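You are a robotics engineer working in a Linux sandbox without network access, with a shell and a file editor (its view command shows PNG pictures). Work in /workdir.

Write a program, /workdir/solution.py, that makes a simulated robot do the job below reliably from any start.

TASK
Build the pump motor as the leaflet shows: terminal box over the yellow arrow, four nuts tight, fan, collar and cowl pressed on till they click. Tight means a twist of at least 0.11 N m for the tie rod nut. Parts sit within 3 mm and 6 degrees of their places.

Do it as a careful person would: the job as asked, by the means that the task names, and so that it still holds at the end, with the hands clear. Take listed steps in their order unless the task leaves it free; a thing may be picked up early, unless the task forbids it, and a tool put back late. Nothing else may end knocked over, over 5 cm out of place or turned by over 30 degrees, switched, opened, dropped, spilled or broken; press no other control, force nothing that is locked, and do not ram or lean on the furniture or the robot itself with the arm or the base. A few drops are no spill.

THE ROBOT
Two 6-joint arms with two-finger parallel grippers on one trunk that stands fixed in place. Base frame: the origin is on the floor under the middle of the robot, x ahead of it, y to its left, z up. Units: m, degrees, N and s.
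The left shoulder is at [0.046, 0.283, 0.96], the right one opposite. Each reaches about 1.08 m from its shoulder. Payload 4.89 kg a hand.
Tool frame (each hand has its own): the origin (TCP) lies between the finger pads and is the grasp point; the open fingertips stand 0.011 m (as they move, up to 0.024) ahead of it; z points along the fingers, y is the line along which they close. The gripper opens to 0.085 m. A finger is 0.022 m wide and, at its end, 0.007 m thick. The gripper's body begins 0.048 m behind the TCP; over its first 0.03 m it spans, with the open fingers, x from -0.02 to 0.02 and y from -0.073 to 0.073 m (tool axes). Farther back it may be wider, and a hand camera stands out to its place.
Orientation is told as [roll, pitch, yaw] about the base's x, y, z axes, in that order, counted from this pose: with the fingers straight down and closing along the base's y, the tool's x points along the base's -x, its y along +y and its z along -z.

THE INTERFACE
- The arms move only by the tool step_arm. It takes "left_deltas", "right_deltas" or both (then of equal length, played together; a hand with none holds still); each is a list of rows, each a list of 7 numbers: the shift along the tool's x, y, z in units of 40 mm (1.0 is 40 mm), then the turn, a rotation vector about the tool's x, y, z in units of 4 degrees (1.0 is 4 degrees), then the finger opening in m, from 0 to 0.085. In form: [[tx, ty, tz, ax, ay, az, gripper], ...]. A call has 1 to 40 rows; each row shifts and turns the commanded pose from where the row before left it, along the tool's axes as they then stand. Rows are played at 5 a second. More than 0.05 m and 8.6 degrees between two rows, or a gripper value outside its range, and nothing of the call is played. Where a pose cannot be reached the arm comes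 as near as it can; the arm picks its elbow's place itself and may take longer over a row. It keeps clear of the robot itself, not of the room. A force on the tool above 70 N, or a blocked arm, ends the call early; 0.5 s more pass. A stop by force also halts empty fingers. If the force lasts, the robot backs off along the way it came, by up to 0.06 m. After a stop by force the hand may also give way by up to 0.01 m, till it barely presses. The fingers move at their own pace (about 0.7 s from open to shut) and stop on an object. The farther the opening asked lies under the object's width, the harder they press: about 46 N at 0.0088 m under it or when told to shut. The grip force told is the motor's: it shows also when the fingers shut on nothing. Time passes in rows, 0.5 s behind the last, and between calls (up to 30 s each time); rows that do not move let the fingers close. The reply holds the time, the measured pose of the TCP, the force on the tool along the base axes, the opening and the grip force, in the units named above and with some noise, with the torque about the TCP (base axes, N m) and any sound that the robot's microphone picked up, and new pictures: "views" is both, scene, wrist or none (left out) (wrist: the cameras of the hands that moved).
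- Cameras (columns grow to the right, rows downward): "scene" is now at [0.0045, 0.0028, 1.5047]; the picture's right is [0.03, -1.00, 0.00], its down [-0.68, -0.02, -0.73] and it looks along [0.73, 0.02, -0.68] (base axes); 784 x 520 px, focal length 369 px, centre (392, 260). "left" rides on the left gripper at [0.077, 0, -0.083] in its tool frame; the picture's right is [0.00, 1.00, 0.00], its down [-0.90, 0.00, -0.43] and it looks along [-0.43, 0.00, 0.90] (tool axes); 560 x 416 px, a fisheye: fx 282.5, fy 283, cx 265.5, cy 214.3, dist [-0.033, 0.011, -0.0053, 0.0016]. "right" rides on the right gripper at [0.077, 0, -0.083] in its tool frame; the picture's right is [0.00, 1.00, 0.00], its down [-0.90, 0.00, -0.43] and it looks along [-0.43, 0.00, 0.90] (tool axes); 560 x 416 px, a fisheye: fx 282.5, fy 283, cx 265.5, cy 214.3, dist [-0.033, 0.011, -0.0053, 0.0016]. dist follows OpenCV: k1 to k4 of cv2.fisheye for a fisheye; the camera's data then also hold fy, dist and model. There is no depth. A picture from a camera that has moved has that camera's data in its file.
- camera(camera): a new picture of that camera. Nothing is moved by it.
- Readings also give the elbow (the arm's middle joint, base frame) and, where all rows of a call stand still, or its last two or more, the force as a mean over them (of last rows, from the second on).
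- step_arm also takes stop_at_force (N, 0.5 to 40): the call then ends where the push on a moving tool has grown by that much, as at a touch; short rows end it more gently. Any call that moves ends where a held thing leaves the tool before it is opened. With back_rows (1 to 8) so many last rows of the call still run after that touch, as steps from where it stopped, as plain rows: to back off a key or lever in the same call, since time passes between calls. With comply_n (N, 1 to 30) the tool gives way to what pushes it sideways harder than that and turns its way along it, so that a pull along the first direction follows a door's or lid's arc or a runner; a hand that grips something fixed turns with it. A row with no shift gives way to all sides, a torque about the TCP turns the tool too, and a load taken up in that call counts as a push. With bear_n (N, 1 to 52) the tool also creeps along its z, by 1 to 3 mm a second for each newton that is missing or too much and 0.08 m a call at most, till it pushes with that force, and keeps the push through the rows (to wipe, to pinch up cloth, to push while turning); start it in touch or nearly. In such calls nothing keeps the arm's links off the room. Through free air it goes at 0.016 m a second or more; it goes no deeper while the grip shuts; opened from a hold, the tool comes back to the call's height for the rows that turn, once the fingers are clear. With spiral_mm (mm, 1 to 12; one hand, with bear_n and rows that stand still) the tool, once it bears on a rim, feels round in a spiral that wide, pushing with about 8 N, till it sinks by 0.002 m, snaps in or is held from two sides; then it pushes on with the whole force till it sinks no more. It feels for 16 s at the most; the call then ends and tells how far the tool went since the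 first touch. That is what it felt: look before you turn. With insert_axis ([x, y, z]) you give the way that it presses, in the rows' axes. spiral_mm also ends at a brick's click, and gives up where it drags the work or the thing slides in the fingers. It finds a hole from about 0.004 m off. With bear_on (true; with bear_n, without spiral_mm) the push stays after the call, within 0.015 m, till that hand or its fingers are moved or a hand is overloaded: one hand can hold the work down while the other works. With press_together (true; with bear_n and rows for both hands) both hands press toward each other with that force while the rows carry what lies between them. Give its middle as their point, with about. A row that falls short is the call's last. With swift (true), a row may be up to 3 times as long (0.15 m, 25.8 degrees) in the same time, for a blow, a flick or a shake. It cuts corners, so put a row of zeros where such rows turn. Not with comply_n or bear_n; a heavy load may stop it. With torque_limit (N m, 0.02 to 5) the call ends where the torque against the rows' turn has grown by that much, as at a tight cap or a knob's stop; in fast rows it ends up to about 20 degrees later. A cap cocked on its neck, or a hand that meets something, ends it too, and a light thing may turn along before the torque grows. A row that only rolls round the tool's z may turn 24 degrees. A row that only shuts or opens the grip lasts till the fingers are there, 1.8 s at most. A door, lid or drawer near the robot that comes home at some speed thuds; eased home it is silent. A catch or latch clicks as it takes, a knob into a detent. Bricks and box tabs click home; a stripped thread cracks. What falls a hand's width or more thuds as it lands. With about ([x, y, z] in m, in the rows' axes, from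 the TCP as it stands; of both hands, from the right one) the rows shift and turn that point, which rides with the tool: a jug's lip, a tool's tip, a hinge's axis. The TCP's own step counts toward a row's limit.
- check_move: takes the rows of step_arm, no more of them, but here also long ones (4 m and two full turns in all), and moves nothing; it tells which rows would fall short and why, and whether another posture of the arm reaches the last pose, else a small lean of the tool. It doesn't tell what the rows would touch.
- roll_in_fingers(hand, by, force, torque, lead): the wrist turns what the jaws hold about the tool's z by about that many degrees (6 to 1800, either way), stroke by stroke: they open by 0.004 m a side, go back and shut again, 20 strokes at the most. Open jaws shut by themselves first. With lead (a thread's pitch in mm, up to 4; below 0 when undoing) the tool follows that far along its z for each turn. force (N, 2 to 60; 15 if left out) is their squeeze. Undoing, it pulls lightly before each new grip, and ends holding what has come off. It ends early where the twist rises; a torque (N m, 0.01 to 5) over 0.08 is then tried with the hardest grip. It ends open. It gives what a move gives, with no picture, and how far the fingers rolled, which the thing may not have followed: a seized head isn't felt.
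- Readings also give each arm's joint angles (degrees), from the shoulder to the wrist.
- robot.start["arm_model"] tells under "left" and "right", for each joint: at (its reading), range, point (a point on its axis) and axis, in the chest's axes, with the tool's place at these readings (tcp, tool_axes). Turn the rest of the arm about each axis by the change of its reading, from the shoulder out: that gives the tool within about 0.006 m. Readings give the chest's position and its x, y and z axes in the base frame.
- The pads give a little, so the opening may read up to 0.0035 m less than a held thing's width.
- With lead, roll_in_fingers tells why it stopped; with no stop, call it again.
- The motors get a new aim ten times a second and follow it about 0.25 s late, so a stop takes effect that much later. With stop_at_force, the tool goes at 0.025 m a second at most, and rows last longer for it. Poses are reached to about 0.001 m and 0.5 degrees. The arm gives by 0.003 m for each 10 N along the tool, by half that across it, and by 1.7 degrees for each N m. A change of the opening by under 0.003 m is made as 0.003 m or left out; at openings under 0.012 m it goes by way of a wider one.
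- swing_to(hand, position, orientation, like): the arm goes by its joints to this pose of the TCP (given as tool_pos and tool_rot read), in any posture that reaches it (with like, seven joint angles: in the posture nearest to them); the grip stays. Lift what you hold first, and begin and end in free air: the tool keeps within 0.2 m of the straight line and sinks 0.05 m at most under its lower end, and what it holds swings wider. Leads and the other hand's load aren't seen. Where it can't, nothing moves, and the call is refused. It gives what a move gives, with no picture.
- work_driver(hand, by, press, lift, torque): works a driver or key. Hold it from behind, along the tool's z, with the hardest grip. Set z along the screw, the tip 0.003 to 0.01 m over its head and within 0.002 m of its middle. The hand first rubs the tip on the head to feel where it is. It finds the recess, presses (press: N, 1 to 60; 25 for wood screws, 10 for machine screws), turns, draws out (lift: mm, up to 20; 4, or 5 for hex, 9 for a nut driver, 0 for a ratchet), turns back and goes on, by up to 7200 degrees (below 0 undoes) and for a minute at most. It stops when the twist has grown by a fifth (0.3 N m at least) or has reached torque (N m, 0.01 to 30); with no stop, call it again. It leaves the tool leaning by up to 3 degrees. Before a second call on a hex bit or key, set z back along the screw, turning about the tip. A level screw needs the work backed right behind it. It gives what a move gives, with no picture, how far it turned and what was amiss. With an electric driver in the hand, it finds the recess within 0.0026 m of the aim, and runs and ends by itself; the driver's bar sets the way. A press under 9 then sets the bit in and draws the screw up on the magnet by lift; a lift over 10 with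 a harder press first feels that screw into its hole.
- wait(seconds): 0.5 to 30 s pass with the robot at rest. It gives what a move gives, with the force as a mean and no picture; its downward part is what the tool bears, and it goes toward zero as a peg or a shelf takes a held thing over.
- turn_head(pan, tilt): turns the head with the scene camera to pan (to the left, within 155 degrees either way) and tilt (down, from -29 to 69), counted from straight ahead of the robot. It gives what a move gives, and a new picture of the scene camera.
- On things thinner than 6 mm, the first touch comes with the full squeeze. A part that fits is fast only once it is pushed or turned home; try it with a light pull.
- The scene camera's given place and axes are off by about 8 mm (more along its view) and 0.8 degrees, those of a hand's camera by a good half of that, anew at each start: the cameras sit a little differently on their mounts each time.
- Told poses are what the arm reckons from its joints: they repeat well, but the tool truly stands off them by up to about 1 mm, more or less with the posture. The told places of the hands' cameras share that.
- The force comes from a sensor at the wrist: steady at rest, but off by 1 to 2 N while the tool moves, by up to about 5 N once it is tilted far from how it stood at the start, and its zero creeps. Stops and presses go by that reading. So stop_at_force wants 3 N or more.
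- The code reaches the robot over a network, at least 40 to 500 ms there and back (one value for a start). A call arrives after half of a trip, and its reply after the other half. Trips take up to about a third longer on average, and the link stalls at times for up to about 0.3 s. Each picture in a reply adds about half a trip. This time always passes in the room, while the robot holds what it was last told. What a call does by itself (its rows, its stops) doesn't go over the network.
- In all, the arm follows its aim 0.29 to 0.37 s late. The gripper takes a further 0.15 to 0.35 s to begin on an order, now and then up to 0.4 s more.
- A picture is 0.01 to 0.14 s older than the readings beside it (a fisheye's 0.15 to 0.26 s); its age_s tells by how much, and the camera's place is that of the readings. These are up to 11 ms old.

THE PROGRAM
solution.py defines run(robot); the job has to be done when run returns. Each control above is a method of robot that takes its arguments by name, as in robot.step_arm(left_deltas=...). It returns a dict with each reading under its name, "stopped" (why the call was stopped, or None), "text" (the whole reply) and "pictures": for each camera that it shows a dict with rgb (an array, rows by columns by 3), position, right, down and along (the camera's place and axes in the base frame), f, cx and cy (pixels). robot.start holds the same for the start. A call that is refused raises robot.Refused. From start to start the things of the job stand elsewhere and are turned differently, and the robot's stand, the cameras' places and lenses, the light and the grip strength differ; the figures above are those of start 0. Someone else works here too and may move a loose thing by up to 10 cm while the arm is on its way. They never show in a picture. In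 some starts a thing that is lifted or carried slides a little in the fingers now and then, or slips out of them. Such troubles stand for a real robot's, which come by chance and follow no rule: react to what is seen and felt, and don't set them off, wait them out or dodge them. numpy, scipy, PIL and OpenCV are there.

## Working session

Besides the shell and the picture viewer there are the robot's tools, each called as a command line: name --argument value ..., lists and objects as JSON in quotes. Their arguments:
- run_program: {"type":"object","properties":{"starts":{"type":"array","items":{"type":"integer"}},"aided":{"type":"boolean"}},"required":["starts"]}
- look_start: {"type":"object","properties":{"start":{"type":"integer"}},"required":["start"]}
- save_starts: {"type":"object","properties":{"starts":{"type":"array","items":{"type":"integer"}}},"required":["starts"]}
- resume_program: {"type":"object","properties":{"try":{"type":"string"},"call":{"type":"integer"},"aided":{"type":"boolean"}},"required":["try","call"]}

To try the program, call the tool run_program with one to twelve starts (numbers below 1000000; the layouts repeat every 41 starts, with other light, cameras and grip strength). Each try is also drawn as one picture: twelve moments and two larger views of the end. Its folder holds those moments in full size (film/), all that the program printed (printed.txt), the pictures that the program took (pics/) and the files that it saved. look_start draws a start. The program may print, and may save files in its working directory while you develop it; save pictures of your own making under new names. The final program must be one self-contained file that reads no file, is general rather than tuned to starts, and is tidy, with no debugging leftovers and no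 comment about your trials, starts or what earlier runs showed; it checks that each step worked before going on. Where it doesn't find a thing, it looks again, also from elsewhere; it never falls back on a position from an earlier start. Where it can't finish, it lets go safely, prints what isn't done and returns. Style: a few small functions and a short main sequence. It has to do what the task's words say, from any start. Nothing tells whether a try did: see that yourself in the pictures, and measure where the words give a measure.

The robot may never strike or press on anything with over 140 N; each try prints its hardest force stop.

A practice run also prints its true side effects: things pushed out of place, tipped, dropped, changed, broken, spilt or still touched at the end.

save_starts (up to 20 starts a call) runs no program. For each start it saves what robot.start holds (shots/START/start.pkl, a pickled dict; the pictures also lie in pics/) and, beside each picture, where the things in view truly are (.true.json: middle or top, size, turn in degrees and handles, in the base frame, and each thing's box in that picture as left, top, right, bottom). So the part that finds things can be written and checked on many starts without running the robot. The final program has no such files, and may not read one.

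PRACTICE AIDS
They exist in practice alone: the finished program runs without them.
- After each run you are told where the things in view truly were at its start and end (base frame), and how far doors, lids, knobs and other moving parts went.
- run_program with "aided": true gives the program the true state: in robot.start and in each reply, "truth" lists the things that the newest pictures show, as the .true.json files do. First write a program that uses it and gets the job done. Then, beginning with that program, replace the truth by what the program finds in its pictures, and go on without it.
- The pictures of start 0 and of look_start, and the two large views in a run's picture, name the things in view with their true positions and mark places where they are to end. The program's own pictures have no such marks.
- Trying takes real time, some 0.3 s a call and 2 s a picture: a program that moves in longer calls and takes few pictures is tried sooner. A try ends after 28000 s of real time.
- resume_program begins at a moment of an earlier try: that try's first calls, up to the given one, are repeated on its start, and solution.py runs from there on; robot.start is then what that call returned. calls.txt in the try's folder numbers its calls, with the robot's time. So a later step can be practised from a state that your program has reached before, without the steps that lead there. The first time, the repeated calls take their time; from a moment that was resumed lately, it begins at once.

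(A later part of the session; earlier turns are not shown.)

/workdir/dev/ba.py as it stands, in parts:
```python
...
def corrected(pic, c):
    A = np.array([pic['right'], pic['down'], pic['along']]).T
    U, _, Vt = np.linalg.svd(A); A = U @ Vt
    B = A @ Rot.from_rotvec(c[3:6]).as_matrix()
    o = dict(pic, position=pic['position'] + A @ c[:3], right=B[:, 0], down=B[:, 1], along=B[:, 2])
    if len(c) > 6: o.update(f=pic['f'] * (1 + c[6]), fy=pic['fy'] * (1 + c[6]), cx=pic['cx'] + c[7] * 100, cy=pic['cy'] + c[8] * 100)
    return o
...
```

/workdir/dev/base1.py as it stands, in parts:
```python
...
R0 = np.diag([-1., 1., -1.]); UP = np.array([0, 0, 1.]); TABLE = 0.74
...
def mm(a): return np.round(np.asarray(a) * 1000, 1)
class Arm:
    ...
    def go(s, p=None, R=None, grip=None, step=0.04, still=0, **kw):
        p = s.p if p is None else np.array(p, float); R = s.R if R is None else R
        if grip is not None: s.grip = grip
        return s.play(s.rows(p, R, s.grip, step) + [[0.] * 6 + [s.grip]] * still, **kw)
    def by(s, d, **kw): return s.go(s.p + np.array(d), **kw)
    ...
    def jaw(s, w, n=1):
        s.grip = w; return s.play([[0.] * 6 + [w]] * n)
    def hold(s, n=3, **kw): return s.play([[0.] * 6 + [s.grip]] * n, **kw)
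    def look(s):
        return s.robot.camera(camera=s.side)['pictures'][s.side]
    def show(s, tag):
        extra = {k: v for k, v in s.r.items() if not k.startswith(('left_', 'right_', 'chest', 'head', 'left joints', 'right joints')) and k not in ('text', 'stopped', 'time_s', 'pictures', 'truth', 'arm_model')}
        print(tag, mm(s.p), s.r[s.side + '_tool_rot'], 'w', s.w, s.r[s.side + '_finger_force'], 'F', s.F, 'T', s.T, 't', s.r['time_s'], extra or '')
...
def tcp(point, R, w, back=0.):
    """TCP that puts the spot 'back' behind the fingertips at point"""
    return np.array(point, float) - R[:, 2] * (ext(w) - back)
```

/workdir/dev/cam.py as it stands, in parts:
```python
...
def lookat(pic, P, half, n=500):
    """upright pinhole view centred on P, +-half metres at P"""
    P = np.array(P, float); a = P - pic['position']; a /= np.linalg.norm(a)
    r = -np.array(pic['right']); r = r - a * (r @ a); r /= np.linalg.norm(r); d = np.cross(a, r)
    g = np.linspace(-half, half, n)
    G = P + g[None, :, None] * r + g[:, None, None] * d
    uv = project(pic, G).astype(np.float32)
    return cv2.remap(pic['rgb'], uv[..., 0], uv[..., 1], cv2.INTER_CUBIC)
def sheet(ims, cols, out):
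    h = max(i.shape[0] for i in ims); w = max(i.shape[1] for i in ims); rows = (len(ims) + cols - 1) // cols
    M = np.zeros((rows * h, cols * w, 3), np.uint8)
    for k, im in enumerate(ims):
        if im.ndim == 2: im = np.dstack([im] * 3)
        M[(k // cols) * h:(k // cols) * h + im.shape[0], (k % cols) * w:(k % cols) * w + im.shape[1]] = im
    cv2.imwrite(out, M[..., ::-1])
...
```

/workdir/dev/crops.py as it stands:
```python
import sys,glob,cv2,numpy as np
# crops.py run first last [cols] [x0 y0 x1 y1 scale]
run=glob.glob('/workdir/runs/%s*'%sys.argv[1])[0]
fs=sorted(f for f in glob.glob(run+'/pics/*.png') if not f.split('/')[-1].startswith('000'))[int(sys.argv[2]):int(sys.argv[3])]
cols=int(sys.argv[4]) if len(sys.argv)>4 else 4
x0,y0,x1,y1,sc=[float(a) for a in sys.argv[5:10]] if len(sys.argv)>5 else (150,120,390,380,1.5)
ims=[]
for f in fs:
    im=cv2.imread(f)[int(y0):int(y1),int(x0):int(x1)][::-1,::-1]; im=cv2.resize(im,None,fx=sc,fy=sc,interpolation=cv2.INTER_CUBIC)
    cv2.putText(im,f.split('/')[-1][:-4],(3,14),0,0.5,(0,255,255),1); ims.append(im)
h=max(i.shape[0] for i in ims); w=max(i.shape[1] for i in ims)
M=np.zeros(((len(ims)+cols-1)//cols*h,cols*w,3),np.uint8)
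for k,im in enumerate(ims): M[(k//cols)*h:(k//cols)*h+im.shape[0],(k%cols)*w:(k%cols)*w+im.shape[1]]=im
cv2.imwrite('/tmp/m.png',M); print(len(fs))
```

View /workdir/start0/pics/000_scene.png

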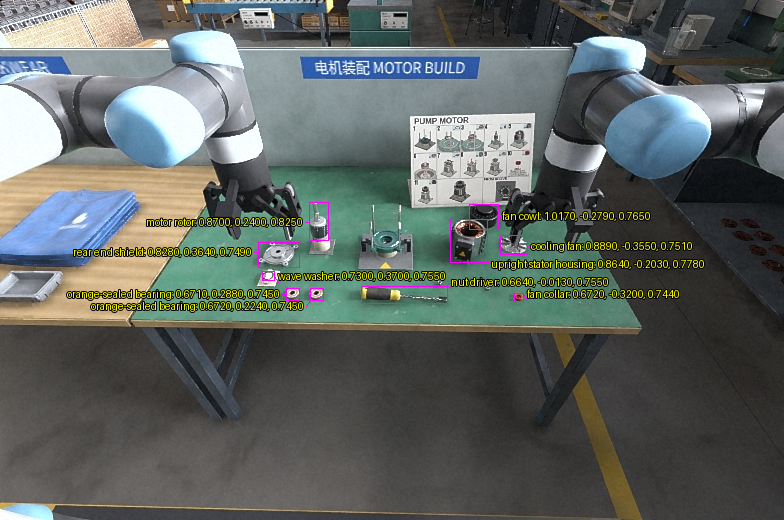

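```bash
cd /workdir; python -c "
import sys; sys.path.insert(0,'dev')
from ba import *
log = pickle.load(open('runs/005_start0/log1.pkl','rb')); cal = pickle.load(open('dev/cal0.pkl','rb'))
V=[corrected(l['pic'],cal[l['side']]) for l in log]
for i,l in enumerate(log): print(i,l['side'],np.round(l['pic']['position'],3), np.round(l['pic']['along'],2))
ims=[lookat(V[i],(0.872,-0.206,0.785),0.075,500) for i in (14,15,16,17)]+[lookat(V[i],(0.85,0.04,0.81),0.09,500) for i in (0,2)]
sheet(ims,3,'/tmp/m.png')
"; cat shots/0/pics/000_scene.true.json | head -80; cat runs/013_start0/printed.txt | tail -50
```

```text
0 left [0.753 0.096 1.102] [ 0.22  0.   -0.98]
1 left [0.767 0.051 0.98 ] [ 0.55 -0.   -0.84]
2 left [0.817 0.093 1.04 ] [ 0.22 -0.31 -0.93]
3 left [0.684 0.052 0.91 ] [ 0.89 -0.   -0.46]
4 left [0.836 0.236 1.047] [ 0.34  0.   -0.94]
5 left [0.725 0.24  0.917] [ 0.96 -0.   -0.29]
6 left [0.82  0.376 0.917] [ 0.33 -0.9  -0.29]
7 left [0.816 0.365 0.889] [ 0.22  0.   -0.97]
8 left [0.729 0.364 0.833] [ 0.85 -0.   -0.53]
9 left [0.719 0.371 0.874] [ 0.23  0.   -0.97]
10 left [0.646 0.371 0.825] [ 0.85 -0.01 -0.53]
11 left [0.716 0.453 0.825] [ 0.14 -0.84 -0.53]
12 left [0.641 0.224 0.861] [ 0.39  0.   -0.92]
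13 left [ 0.618 -0.008  0.919] [ 0.39 -0.   -0.92]
14 right [ 0.795 -0.211  1.079] [ 0.19  0.   -0.98]
15 right [ 0.767 -0.203  0.929] [ 0.68  0.   -0.73]
16 right [ 0.718 -0.152  0.862] [ 0.9  -0.32 -0.29]
17 right [ 0.817 -0.334  0.888] [ 0.31  0.84 -0.45]
18 right [ 0.855 -0.354  1.023] [ 0.29  0.16 -0.94]
19 right [ 0.803 -0.354  0.835] [ 0.8 -0.  -0.6]
20 right [ 0.892 -0.319  1.048] [ 0.56 -0.   -0.83]
21 right [ 0.938 -0.374  0.856] [ 0.57  0.68 -0.45]
22 right [ 0.634 -0.32   0.847] [ 0.47 -0.01 -0.88]
23 right [ 0.663 -0.171  0.848] [ 0.47  0.   -0.88]
24 right [ 0.762 -0.055  1.072] [ 0.31  0.   -0.95]
25 right [ 0.838 -0.042  0.989] [ 0.1   0.54 -0.84]
{"time_s": 0.0, "things": [{"name": "wave washer", "centre": [0.73, 0.37, 0.755], "size": [0.034, 0.034, 0.002], "yaw": -90.0, "tilt": 0, "foot_top_z": [0.754, 0.756], "box": [262, 271, 274, 280]}, {"name": "orange-sealed bearing", "centre": [0.672, 0.224, 0.745], "size": [0.035, 0.035, 0.011], "yaw": -96.0, "tilt": 0, "foot_top_z": [0.74, 0.751], "box": [310, 288, 323, 300]}, {"name": "orange-sealed bearing", "centre": [0.671, 0.288, 0.745], "size": [0.035, 0.035, 0.011], "yaw": -119.0, "tilt": 0, "foot_top_z": [0.74, 0.751], "box": [286, 288, 299, 300]}, {"name": "motor rotor", "centre": [0.87, 0.24, 0.825], "size": [0.051, 0.051, 0.16], "yaw": -90.0, "tilt": 0, "foot_top_z": [0.745, 0.905], "box": [309, 202, 328, 240]}, {"name": "upright stator housing", "centre": [0.864, -0.203, 0.778], "size": [0.104, 0.128, 0.076], "yaw": -109.0, "tilt": 0, "foot_top_z": [0.74, 0.816], "box": [450, 219, 487, 262]}, {"name": "rear end shield", "centre": [0.828, 0.364, 0.749], "size": [0.094, 0.094, 0.019], "yaw": -100.0, "tilt": 0, "foot_top_z": [0.74, 0.759], "box": [258, 242, 299, 267]}, {"name": "cooling fan", "centre":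 [0.889, -0.355, 0.751], "size": [0.078, 0.078, 0.022], "yaw": -91.0, "tilt": 0, "foot_top_z": [0.74, 0.762], "box": [500, 235, 527, 254]}, {"name": "fan collar", "centre": [0.672, -0.32, 0.744], "size": [0.022, 0.022, 0.008], "yaw": -84.0, "tilt": 0, "foot_top_z": [0.74, 0.748], "box": [514, 293, 523, 301]}, {"name": "fan cowl", "centre": [1.017, -0.279, 0.765], "size": [0.092, 0.092, 0.05], "yaw": -93.0, "tilt": 0, "foot_top_z": [0.74, 0.79], "box": [469, 204, 498, 229]}, {"name": "nut driver", "centre": [0.664, -0.013, 0.755], "size": [0.229, 0.034, 0.03], "yaw": -94.0, "tilt": 0, "foot_top_z": [0.74, 0.77], "handles": [[0.668, 0.054, 0.755]], "box": [361, 286, 447, 303]}]}    tilt 4
    shaken: tilt 4
       0.008 38.0 [ -0.73  -0.51 -12.38] tilt 4
       0.0072 38.1 [ -0.71  -0.52 -12.36] tilt 4
       0.0065 27.0 [ 0.39 -0.99 -8.56] tilt 19
  STOP stopped in row 3 (right hand): the force on the tool changed by as much as was asked; the commanded pose now lies on the row's line, as far along as t
wall at -53.4
gripped (22, 0.749) [ 797.8 -179.9  770.6] [0.0, -21.9, -18.9] w 0.0577 41.9 F [-2.85 -0.48  3.77] T [-0.5   0.08  0.06] t 195.0 
   lift [ 798.5 -180.1  810.1] [-0.2, -21.6, -18.7] w 0.0501 39.3 F [-0.9  -0.32 -9.39] T [0.12 0.26 0.  ] t 199.4 
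    tilt 16
    shaken: tilt 33
       0.008 37.6 [-0.04  0.37 -6.36] tilt 35
  STOP stopped in row 5 (right hand): the force on the tool changed by as much as was asked; the commanded pose now lies on the row's line, as far along as t
wall at -47.3
gripped (22, 0.754) [ 807.7 -181.1  774.7] [0.2, -21.9, -20.2] w 0.0543 43.6 F [-3.03 -0.18  1.46] T [-0.22  0.08  0.07] t 233.7 
   lift [ 808.  -181.5  814.5] [0.2, -22.0, -20.2] w 0.0501 37.9 F [ -0.49  -0.39 -12.88] T [0.29 0.56 0.01] t 238.1 
    tilt 3
    shaken: tilt 3
       0.008 37.8 [ -1.1   -0.08 -12.41] tilt 3
       0.0072 38.1 [ -1.12  -0.05 -12.44] tilt 3
       0.0065 27.0 [ 0.22 -1.41 -7.05] tilt 20
  STOP stopped in row 3 (right hand): the force on the tool changed by as much as was asked; the commanded pose now lies on the row's line, as far along as t
wall at -52.4
gripped (30, 0.749) [ 794.  -177.4  767.2] [-0.1, -29.9, -19.6] w 0.0501 45.6 F [-3.58  0.88  1.72] T [-0.48 -0.19  0.3 ] t 278.1 
   lift [ 794.1 -177.4  807.4] [-0.2, -29.9, -19.8] w 0.0501 45.7 F [-1.   -0.28 -7.24] T [ 0.07 -0.08  0.03] t 282.5 
    tilt 23
    shaken: tilt 56
       0.008 45.3 [ 0.58 -0.31 -5.88] tilt 57
  STOP stopped in row 8 (right hand): the force on the tool passed its limit at 74 N (the readings are from after the stop); the commanded pose is now the me
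  STOP stopped in row 4 (right hand): the force on the tool changed by as much as was asked; the commanded pose now lies on the row's line, as far along as t
  STOP stopped in row 3 (right hand): the force on the tool changed by as much as was asked; the commanded pose now lies on the row's line, as far along as t
wall at -60.5
gripped (30, 0.756) [ 739.6 -144.9  833.9] [0.2, -30.2, -27.3] w 0.0204 0.4 F [-4.81 -0.53  9.35] T [ 0.04 -0.09  0.04] t 311.2 {'stops so far': '1, the hardest at 74 N'}
   lift [ 740.1 -144.7  869.6] [0.0, -30.1, -27.2] w 0.0204 0.1 F [-1.61 -0.8  -0.28] T [ 0.05 -0.22  0.08] t 315.6 {'stops so far': '1, the hardest at 74 N'}
    tilt 0
    shaken: tilt 0
       0.008 0.1 [-1.34  0.07  0.18] tilt 0
       0.0072 0.0 [-1.3   0.06  0.21] tilt 0
       0.0065 0.0 [-1.29  0.06  0.19] tilt 0
       0.0055 0.0 [-1.26  0.01  0.12] tilt 0
       0.004 0.1 [-1.25 -0.01  0.19] tilt 0
  STOP stopped in row 6 (right hand): the force on the tool changed by as much as was asked; the commanded pose now lies on the row's line, as far along as t
wall at -45.1
gripped (40, 0.754) [ 746.7 -134.9  768.6] [0.0, -40.3, -32.7] w 0.0501 46.0 F [-4.81  1.88  0.75] T [-0.08 -0.14  0.01] t 368.4 {'stops so far': '1, the hardest at 74 N'}
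   lift [ 746.5 -135.4  808. ] [0.0, -39.6, -32.8] w 0.0501 45.6 F [-0.82 -0.77 -8.09] T [0.25 0.03 0.16] t 372.8 {'stops so far': '1, the hardest at 74 N'}
    tilt 23
    shaken: tilt 60
       0.008 45.4 [-0.07 -1.36 -7.2 ] tilt 60
  STOP stopped in row 5 (right hand): the force on the tool passed its limit at 87 N (the readings are from after the stop); the commanded pose is now the me
  STOP stopped in row 1 (right hand): the held thing left the tool; the commanded pose is now the measured one
```

View /tmp/m.png

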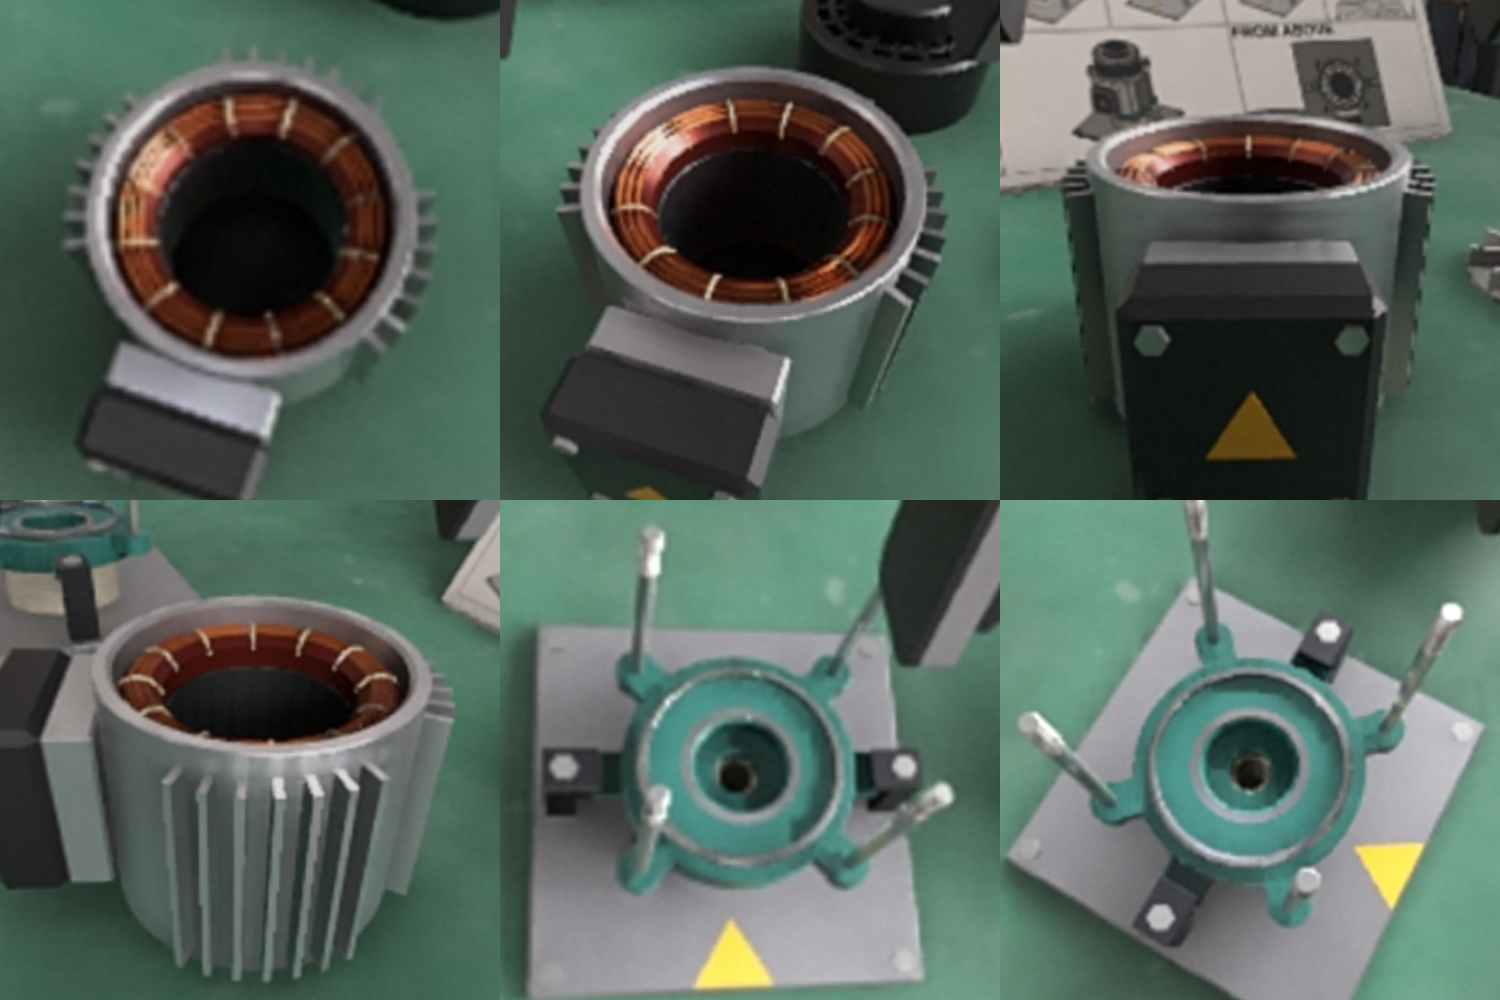

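```bash
cd /workdir; cat dev/base1.py > solution.py; cat >> solution.py <<'EOF'
def hook(yaw, a, side=90):
    return Rot.from_euler('zyz', [side, -a, yaw], degrees=True).as_matrix() @ R0
def run(robot):
    L, A = Arm(robot, 'left'), Arm(robot, 'right')
    def tr():
        return [t for t in robot.camera(camera='right')['truth'] if 'stator' in t['name']][0]
    A.go([0.76, -0.17, 0.95], hook(-19, 20), grip=0.06)
    for a in [20, 15, 27]:
        t = tr(); yaw = t['yaw'] + 90; print(t)
        u = np.array([np.cos(np.radians(yaw)), np.sin(np.radians(yaw)), 0])
        S = np.array([*t['centre'][:2], TABLE]) + u * 0.0115
        G = hook(yaw, a); s, c = np.sin(np.radians(a)), np.cos(np.radians(a))
        w = (0.0385 * c + 0.006 * s) / (1 - s * s)
        n = u * c + UP * s
        tip = S + u * (-0.038 + 0.006 * s / c) + UP * 0.070
        p = tcp(tip - n * w / 2, G, w)
        A.go(p - G[:, 2] * 0.05, G, grip=w + 0.012); A.go(p - G[:, 2] * 0.006, G, step=0.01, stop_at_force=8); A.go(p, G, still=1)
        A.show('at %s w %.4f want %s' % (a, w, mm(p))); A.look()
        A.jaw(0.02); A.hold(); A.show('gripped'); p = A.p.copy(); A.look()
        A.by([0, 0, 0.04], step=0.003, still=3); A.show('   lift'); print('    tilt', tr()['tilt']); w = A.w
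        A.by([0, 0, 0.05]); A.by([0, 0, -0.05]); A.hold(); print('    shaken: tilt', tr()['tilt'])
        robot.wait(seconds=15); print('    waited: tilt', tr()['tilt'])
        A.by([0, 0, -0.025], step=0.003)
        for under in (0.008, 0.0065, 0.0055, 0.004, 0.002):
            A.jaw(0.02); A.jaw(w - under, 6); t = tr()
            print('      ', under, A.r['right_finger_force'], A.w, A.F, 'tilt', t['tilt'])
            if t['tilt'] > 7: break
        A.go(p, G, step=0.003); A.jaw(0.06); A.go(p - G[:, 2] * 0.07, G, step=0.015)
EOF
```

```text
(no output)
```

run_program --starts '[0]' --aided true

```text
start 0: the program ran to its end; ended at 207 s after 106 calls; force stops 0; side effects: none; picture: runs/014_start0/film.png
truly, at the start (base frame, m): wave washer middle [0.73, 0.37, 0.755], turned -90.0 degrees; orange-sealed bearing middle [0.672, 0.224, 0.745], turned -96.0 degrees; orange-sealed bearing middle [0.671, 0.288, 0.745], turned -119.0 degrees; motor rotor middle [0.87, 0.24, 0.825], turned -90.0 degrees; upright stator housing middle [0.864, -0.203, 0.778], turned -109.0 degrees; rear end shield middle [0.828, 0.364, 0.749], turned -100.0 degrees; cooling fan middle [0.889, -0.355, 0.751], turned -91.0 degrees; fan collar middle [0.672, -0.32, 0.744], turned -84.0 degrees; fan cowl middle [1.017, -0.279, 0.765], turned -93.0 degrees; nut driver middle [0.664, -0.013, 0.755], turned -94.0 degrees
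truly, at the end (base frame, m): wave washer middle [0.73, 0.37, 0.755], turned -90.0 degrees; orange-sealed bearing middle [0.672, 0.224, 0.745], turned -96.0 degrees; orange-sealed bearing middle [0.671, 0.288, 0.745], turned -119.0 degrees; motor rotor middle [0.87, 0.24, 0.825], turned -90.0 degrees; upright stator housing middle [0.861, -0.2, 0.778], turned -110.0 degrees; rear end shield middle [0.828, 0.364, 0.749], turned -100.0 degrees; tie rod nut middle [0.719, -0.113, 0.745], turned -115.0 degrees; tie rod nut middle [0.722, -0.154, 0.745], turned -70.0 degrees; tie rod nut middle [0.725, -0.206, 0.745], turned -28.0 degrees; tie rod nut middle [0.701, -0.243, 0.745], turned -85.0 degrees; cooling fan middle [0.889, -0.355, 0.751], turned -91.0 degrees; fan collar middle [0.672, -0.32, 0.744], turned -84.0 degrees; fan cowl middle [1.017, -0.279, 0.765], turned -93.0 degrees; nut driver middle [0.664, -0.013, 0.755], turned -94.0 degrees; leaflet middle [1.192, -0.244, 0.873], turned -86.0 degrees
] T [-0.09  0.02 -0.1 ] t 12.9 
   lift [ 815.2 -186.2  863.1] [-19.8, -0.1, 71.0] w 0.0409 46.2 F [ -0.99   0.41 -12.46] T [ 0.2   0.47 -0.01] t 17.7 
    tilt 1
    shaken: tilt 1
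    waited: tilt 1
       0.008 45.5 0.0409 [ -1.29  -0.24 -12.43] tilt 1
  STOP stopped in row 6 (right hand): the held thing left the tool; the commanded pose is now the measured one
       0.0065 3.3 0.0347 [-2.51  0.19 -9.88] tilt 7
       0.0055 0.0 0.0361 [-0.54  0.69  0.13] tilt 0
       0.004 0.0 0.0367 [-0.5   0.69  0.17] tilt 0
       0.002 0.0 0.0389 [-0.54  0.63  0.13] tilt 0
{'name': 'upright stator housing', 'centre': [0.866, -0.202, 0.778], 'size': [0.104, 0.128, 0.076], 'yaw': -109.0, 'tilt': 0, 'foot_top_z': [0.74, 0.816]}
at 15 w 0.0415 want [ 818.1 -185.5  825.9] [ 818.2 -185.7  826.3] [-14.6, -0.2, 71.1] w 0.0532 0.1 F [-1.1 -0.1  0.7] T [ 0.03 -0.11  0.02] t 78.4 
gripped [ 818.2 -185.7  826.5] [-14.3, 0.0, 71.2] w 0.0392 46.3 F [-0.95 -0.02  1.21] T [ 0.38 -0.1  -0.04] t 82.2 
   lift [ 818.3 -185.6  866.3] [-14.5, 0.1, 71.1] w 0.0392 46.1 F [ -1.    -0.07 -13.06] T [0.24 0.45 0.01] t 87.9 
    tilt 0
    shaken: tilt 0
    waited: tilt 0
       0.008 46.4 0.0392 [ -0.68  -0.19 -12.56] tilt 0
  STOP stopped in row 3 (right hand): the held thing left the tool; the commanded pose is now the measured one
       0.0065 0.0 0.0328 [-1.94  0.09 -5.89] tilt 0
       0.0055 0.0 0.0336 [-0.8  -0.07  0.16] tilt 0
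       0.004 0.0 0.0356 [-0.74 -0.05  0.17] tilt 0
       0.002 0.0 0.0375 [-0.73 -0.06  0.21] tilt 0
{'name': 'upright stator housing', 'centre': [0.859, -0.199, 0.778], 'size': [0.104, 0.128, 0.076], 'yaw': -110.0, 'tilt': 0, 'foot_top_z': [0.74, 0.816]}
at 27 w 0.0466 want [ 808.4 -180.6  818.4] [ 808.1 -180.6  818.7] [-27.1, -0.1, 69.7] w 0.0596 0.1 F [-1.4 -0.6  1.1] T [ 0.1  -0.13  0.06] t 145.1 
gripped [ 808.5 -180.3  819.5] [-26.8, 0.0, 69.9] w 0.0437 46.2 F [-0.8  -0.55  3.01] T [ 0.09 -0.02  0.11] t 148.9 
   lift [ 807.8 -180.3  858.5] [-27.0, 0.1, 69.8] w 0.0431 45.8 F [-1.500e+00  1.000e-02 -1.286e+01] T [0.2  0.45 0.  ] t 153.7 
    tilt 1
    shaken: tilt 1
    waited: tilt 1
       0.008 46.0 0.0431 [ -1.49  -0.39 -11.41] tilt 1
  STOP stopped in row 4 (right hand): the held thing left the tool; the commanded pose is now the measured one
       0.0065 0.1 0.0367 [-3.17  0.41 -5.07] tilt 0
       0.0055 0.0 0.0375 [-1.31 -0.72  0.2 ] tilt 0
       0.004 0.0 0.0395 [-1.27 -0.29 -0.06] tilt 0
       0.002 0.1 0.0417 [-1.15  0.08  0.23] tilt 0
```

```bash
cd /workdir; head -8 runs/014_start0/printed.txt; python dev/crops.py 014 0 30 6 0 0 560 416 0.55; ls runs/014_start0/pics | head -40
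```

```text
{'name': 'upright stator housing', 'centre': [0.864, -0.203, 0.778], 'size': [0.104, 0.128, 0.076], 'yaw': -109.0, 'tilt': 0, 'foot_top_z': [0.74, 0.816]}
at 20 w 0.0433 want [ 814.7 -186.   823.1] [ 814.6 -185.9  823.1] [-19.8, 0.1, 71.0] w 0.0552 0.0 F [-0.9 -0.5  0.6] T [ 0.06 -0.11  0.03] t 9.1 
gripped [ 814.5 -185.8  823.1] [-19.6, 0.1, 71.0] w 0.0409 46.1 F [-1.11 -0.07  0.9 ] T [-0.09  0.02 -0.1 ] t 12.9 
   lift [ 815.2 -186.2  863.1] [-19.8, -0.1, 71.0] w 0.0409 46.2 F [ -0.99   0.41 -12.46] T [ 0.2   0.47 -0.01] t 17.7 
    tilt 1
    shaken: tilt 1
    waited: tilt 1
       0.008 45.5 0.0409 [ -1.29  -0.24 -12.43] tilt 1
30
000_left.json
000_left.png
000_right.json
000_right.png
000_scene.json
000_scene.png
002_right.json
002_right.png
007_right.json
007_right.png
011_right.json
011_right.png
013_right.json
013_right.png
019_right.json
019_right.png
022_right.json
022_right.png
027_right.json
027_right.png
030_right.json
030_right.png
034_right.json
034_right.png
038_right.json
038_right.png
041_right.json
041_right.png
046_right.json
046_right.png
051_right.json
051_right.png
055_right.json
055_right.png
058_right.json
058_right.png
062_right.json
062_right.png
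066_right.json
066_right.png
```

View /tmp/m.png

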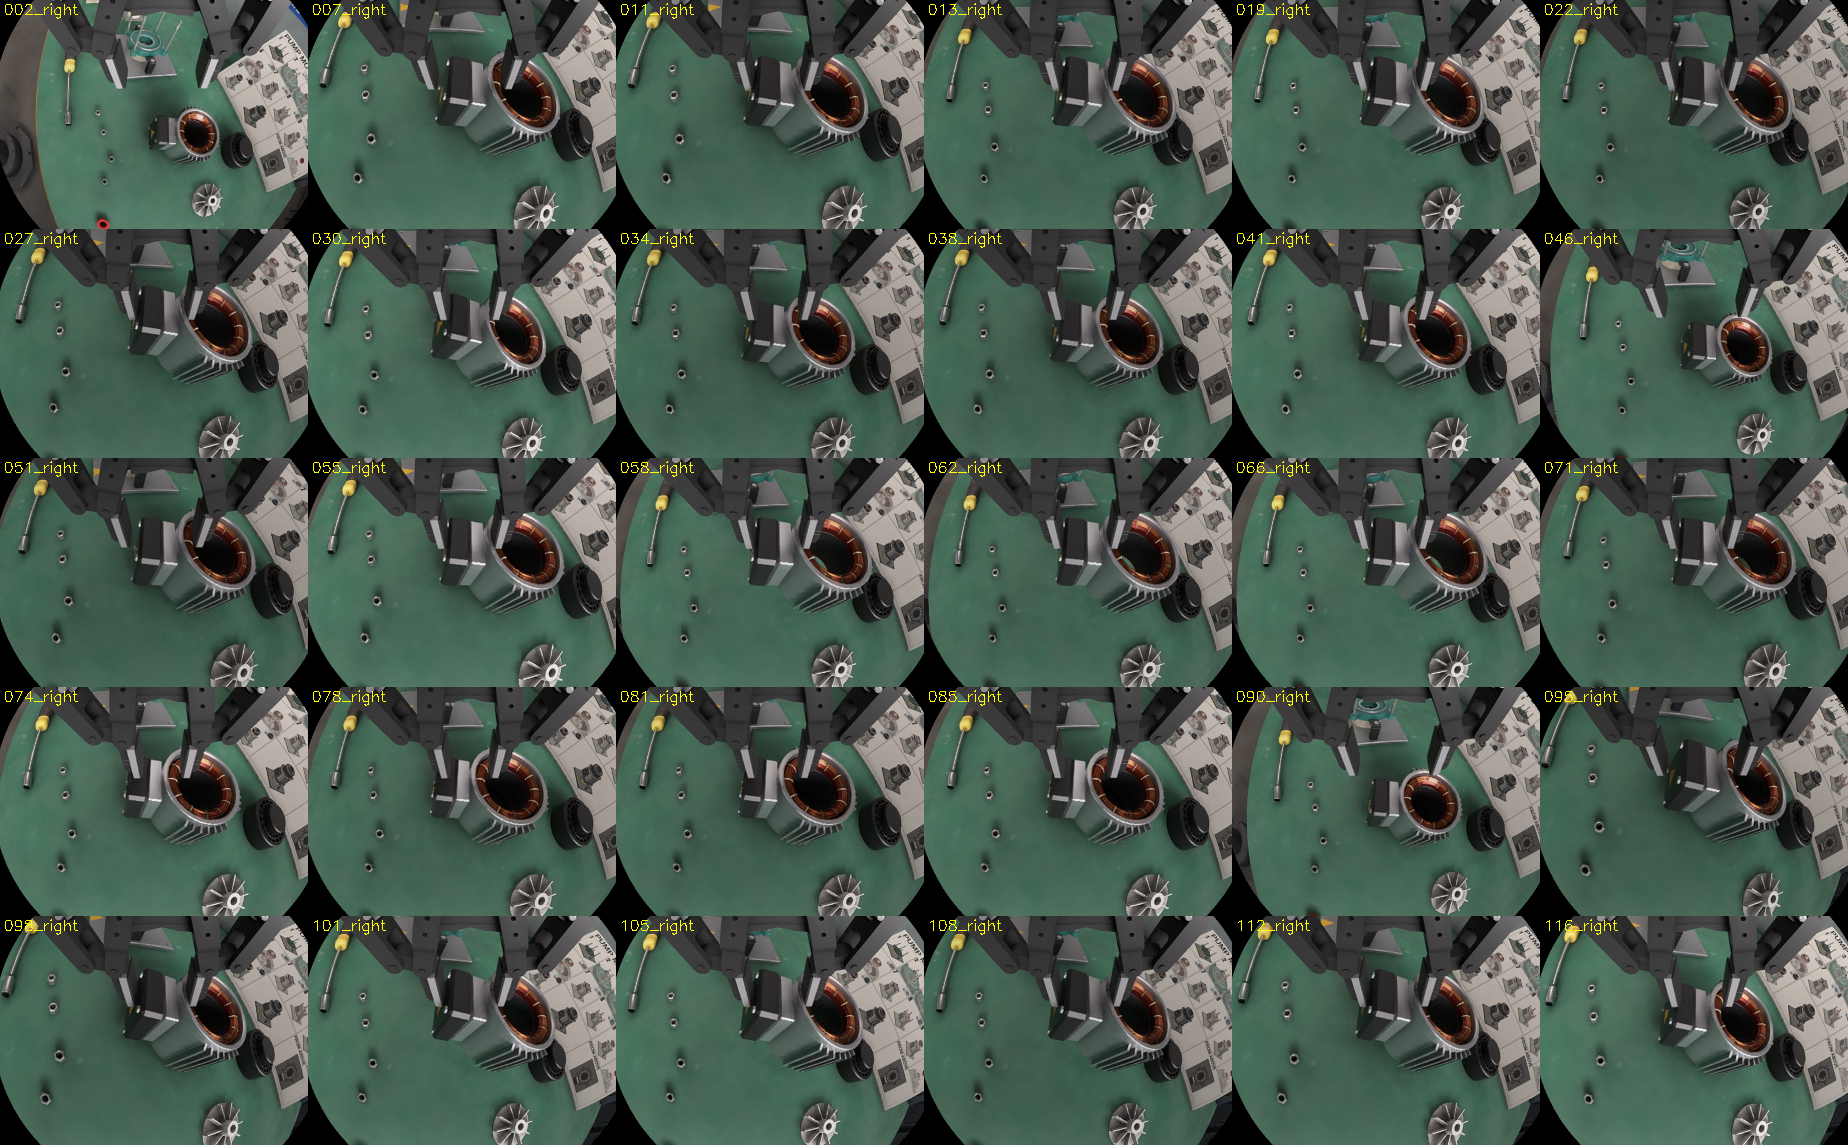

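```bash
cd /workdir; cat > solution.py <<'EOF'
def run(robot):
    r = robot.step_arm(left_deltas=[[0]*6+[0.0]]*8, right_deltas=[[0]*6+[0.0]]*8)
    r = robot.wait(seconds=1)
    print(r['left_finger_force'], r['right_finger_force'], r['left_gripper_width'], r['chest position'])
EOF
```

```text
(no output)
```

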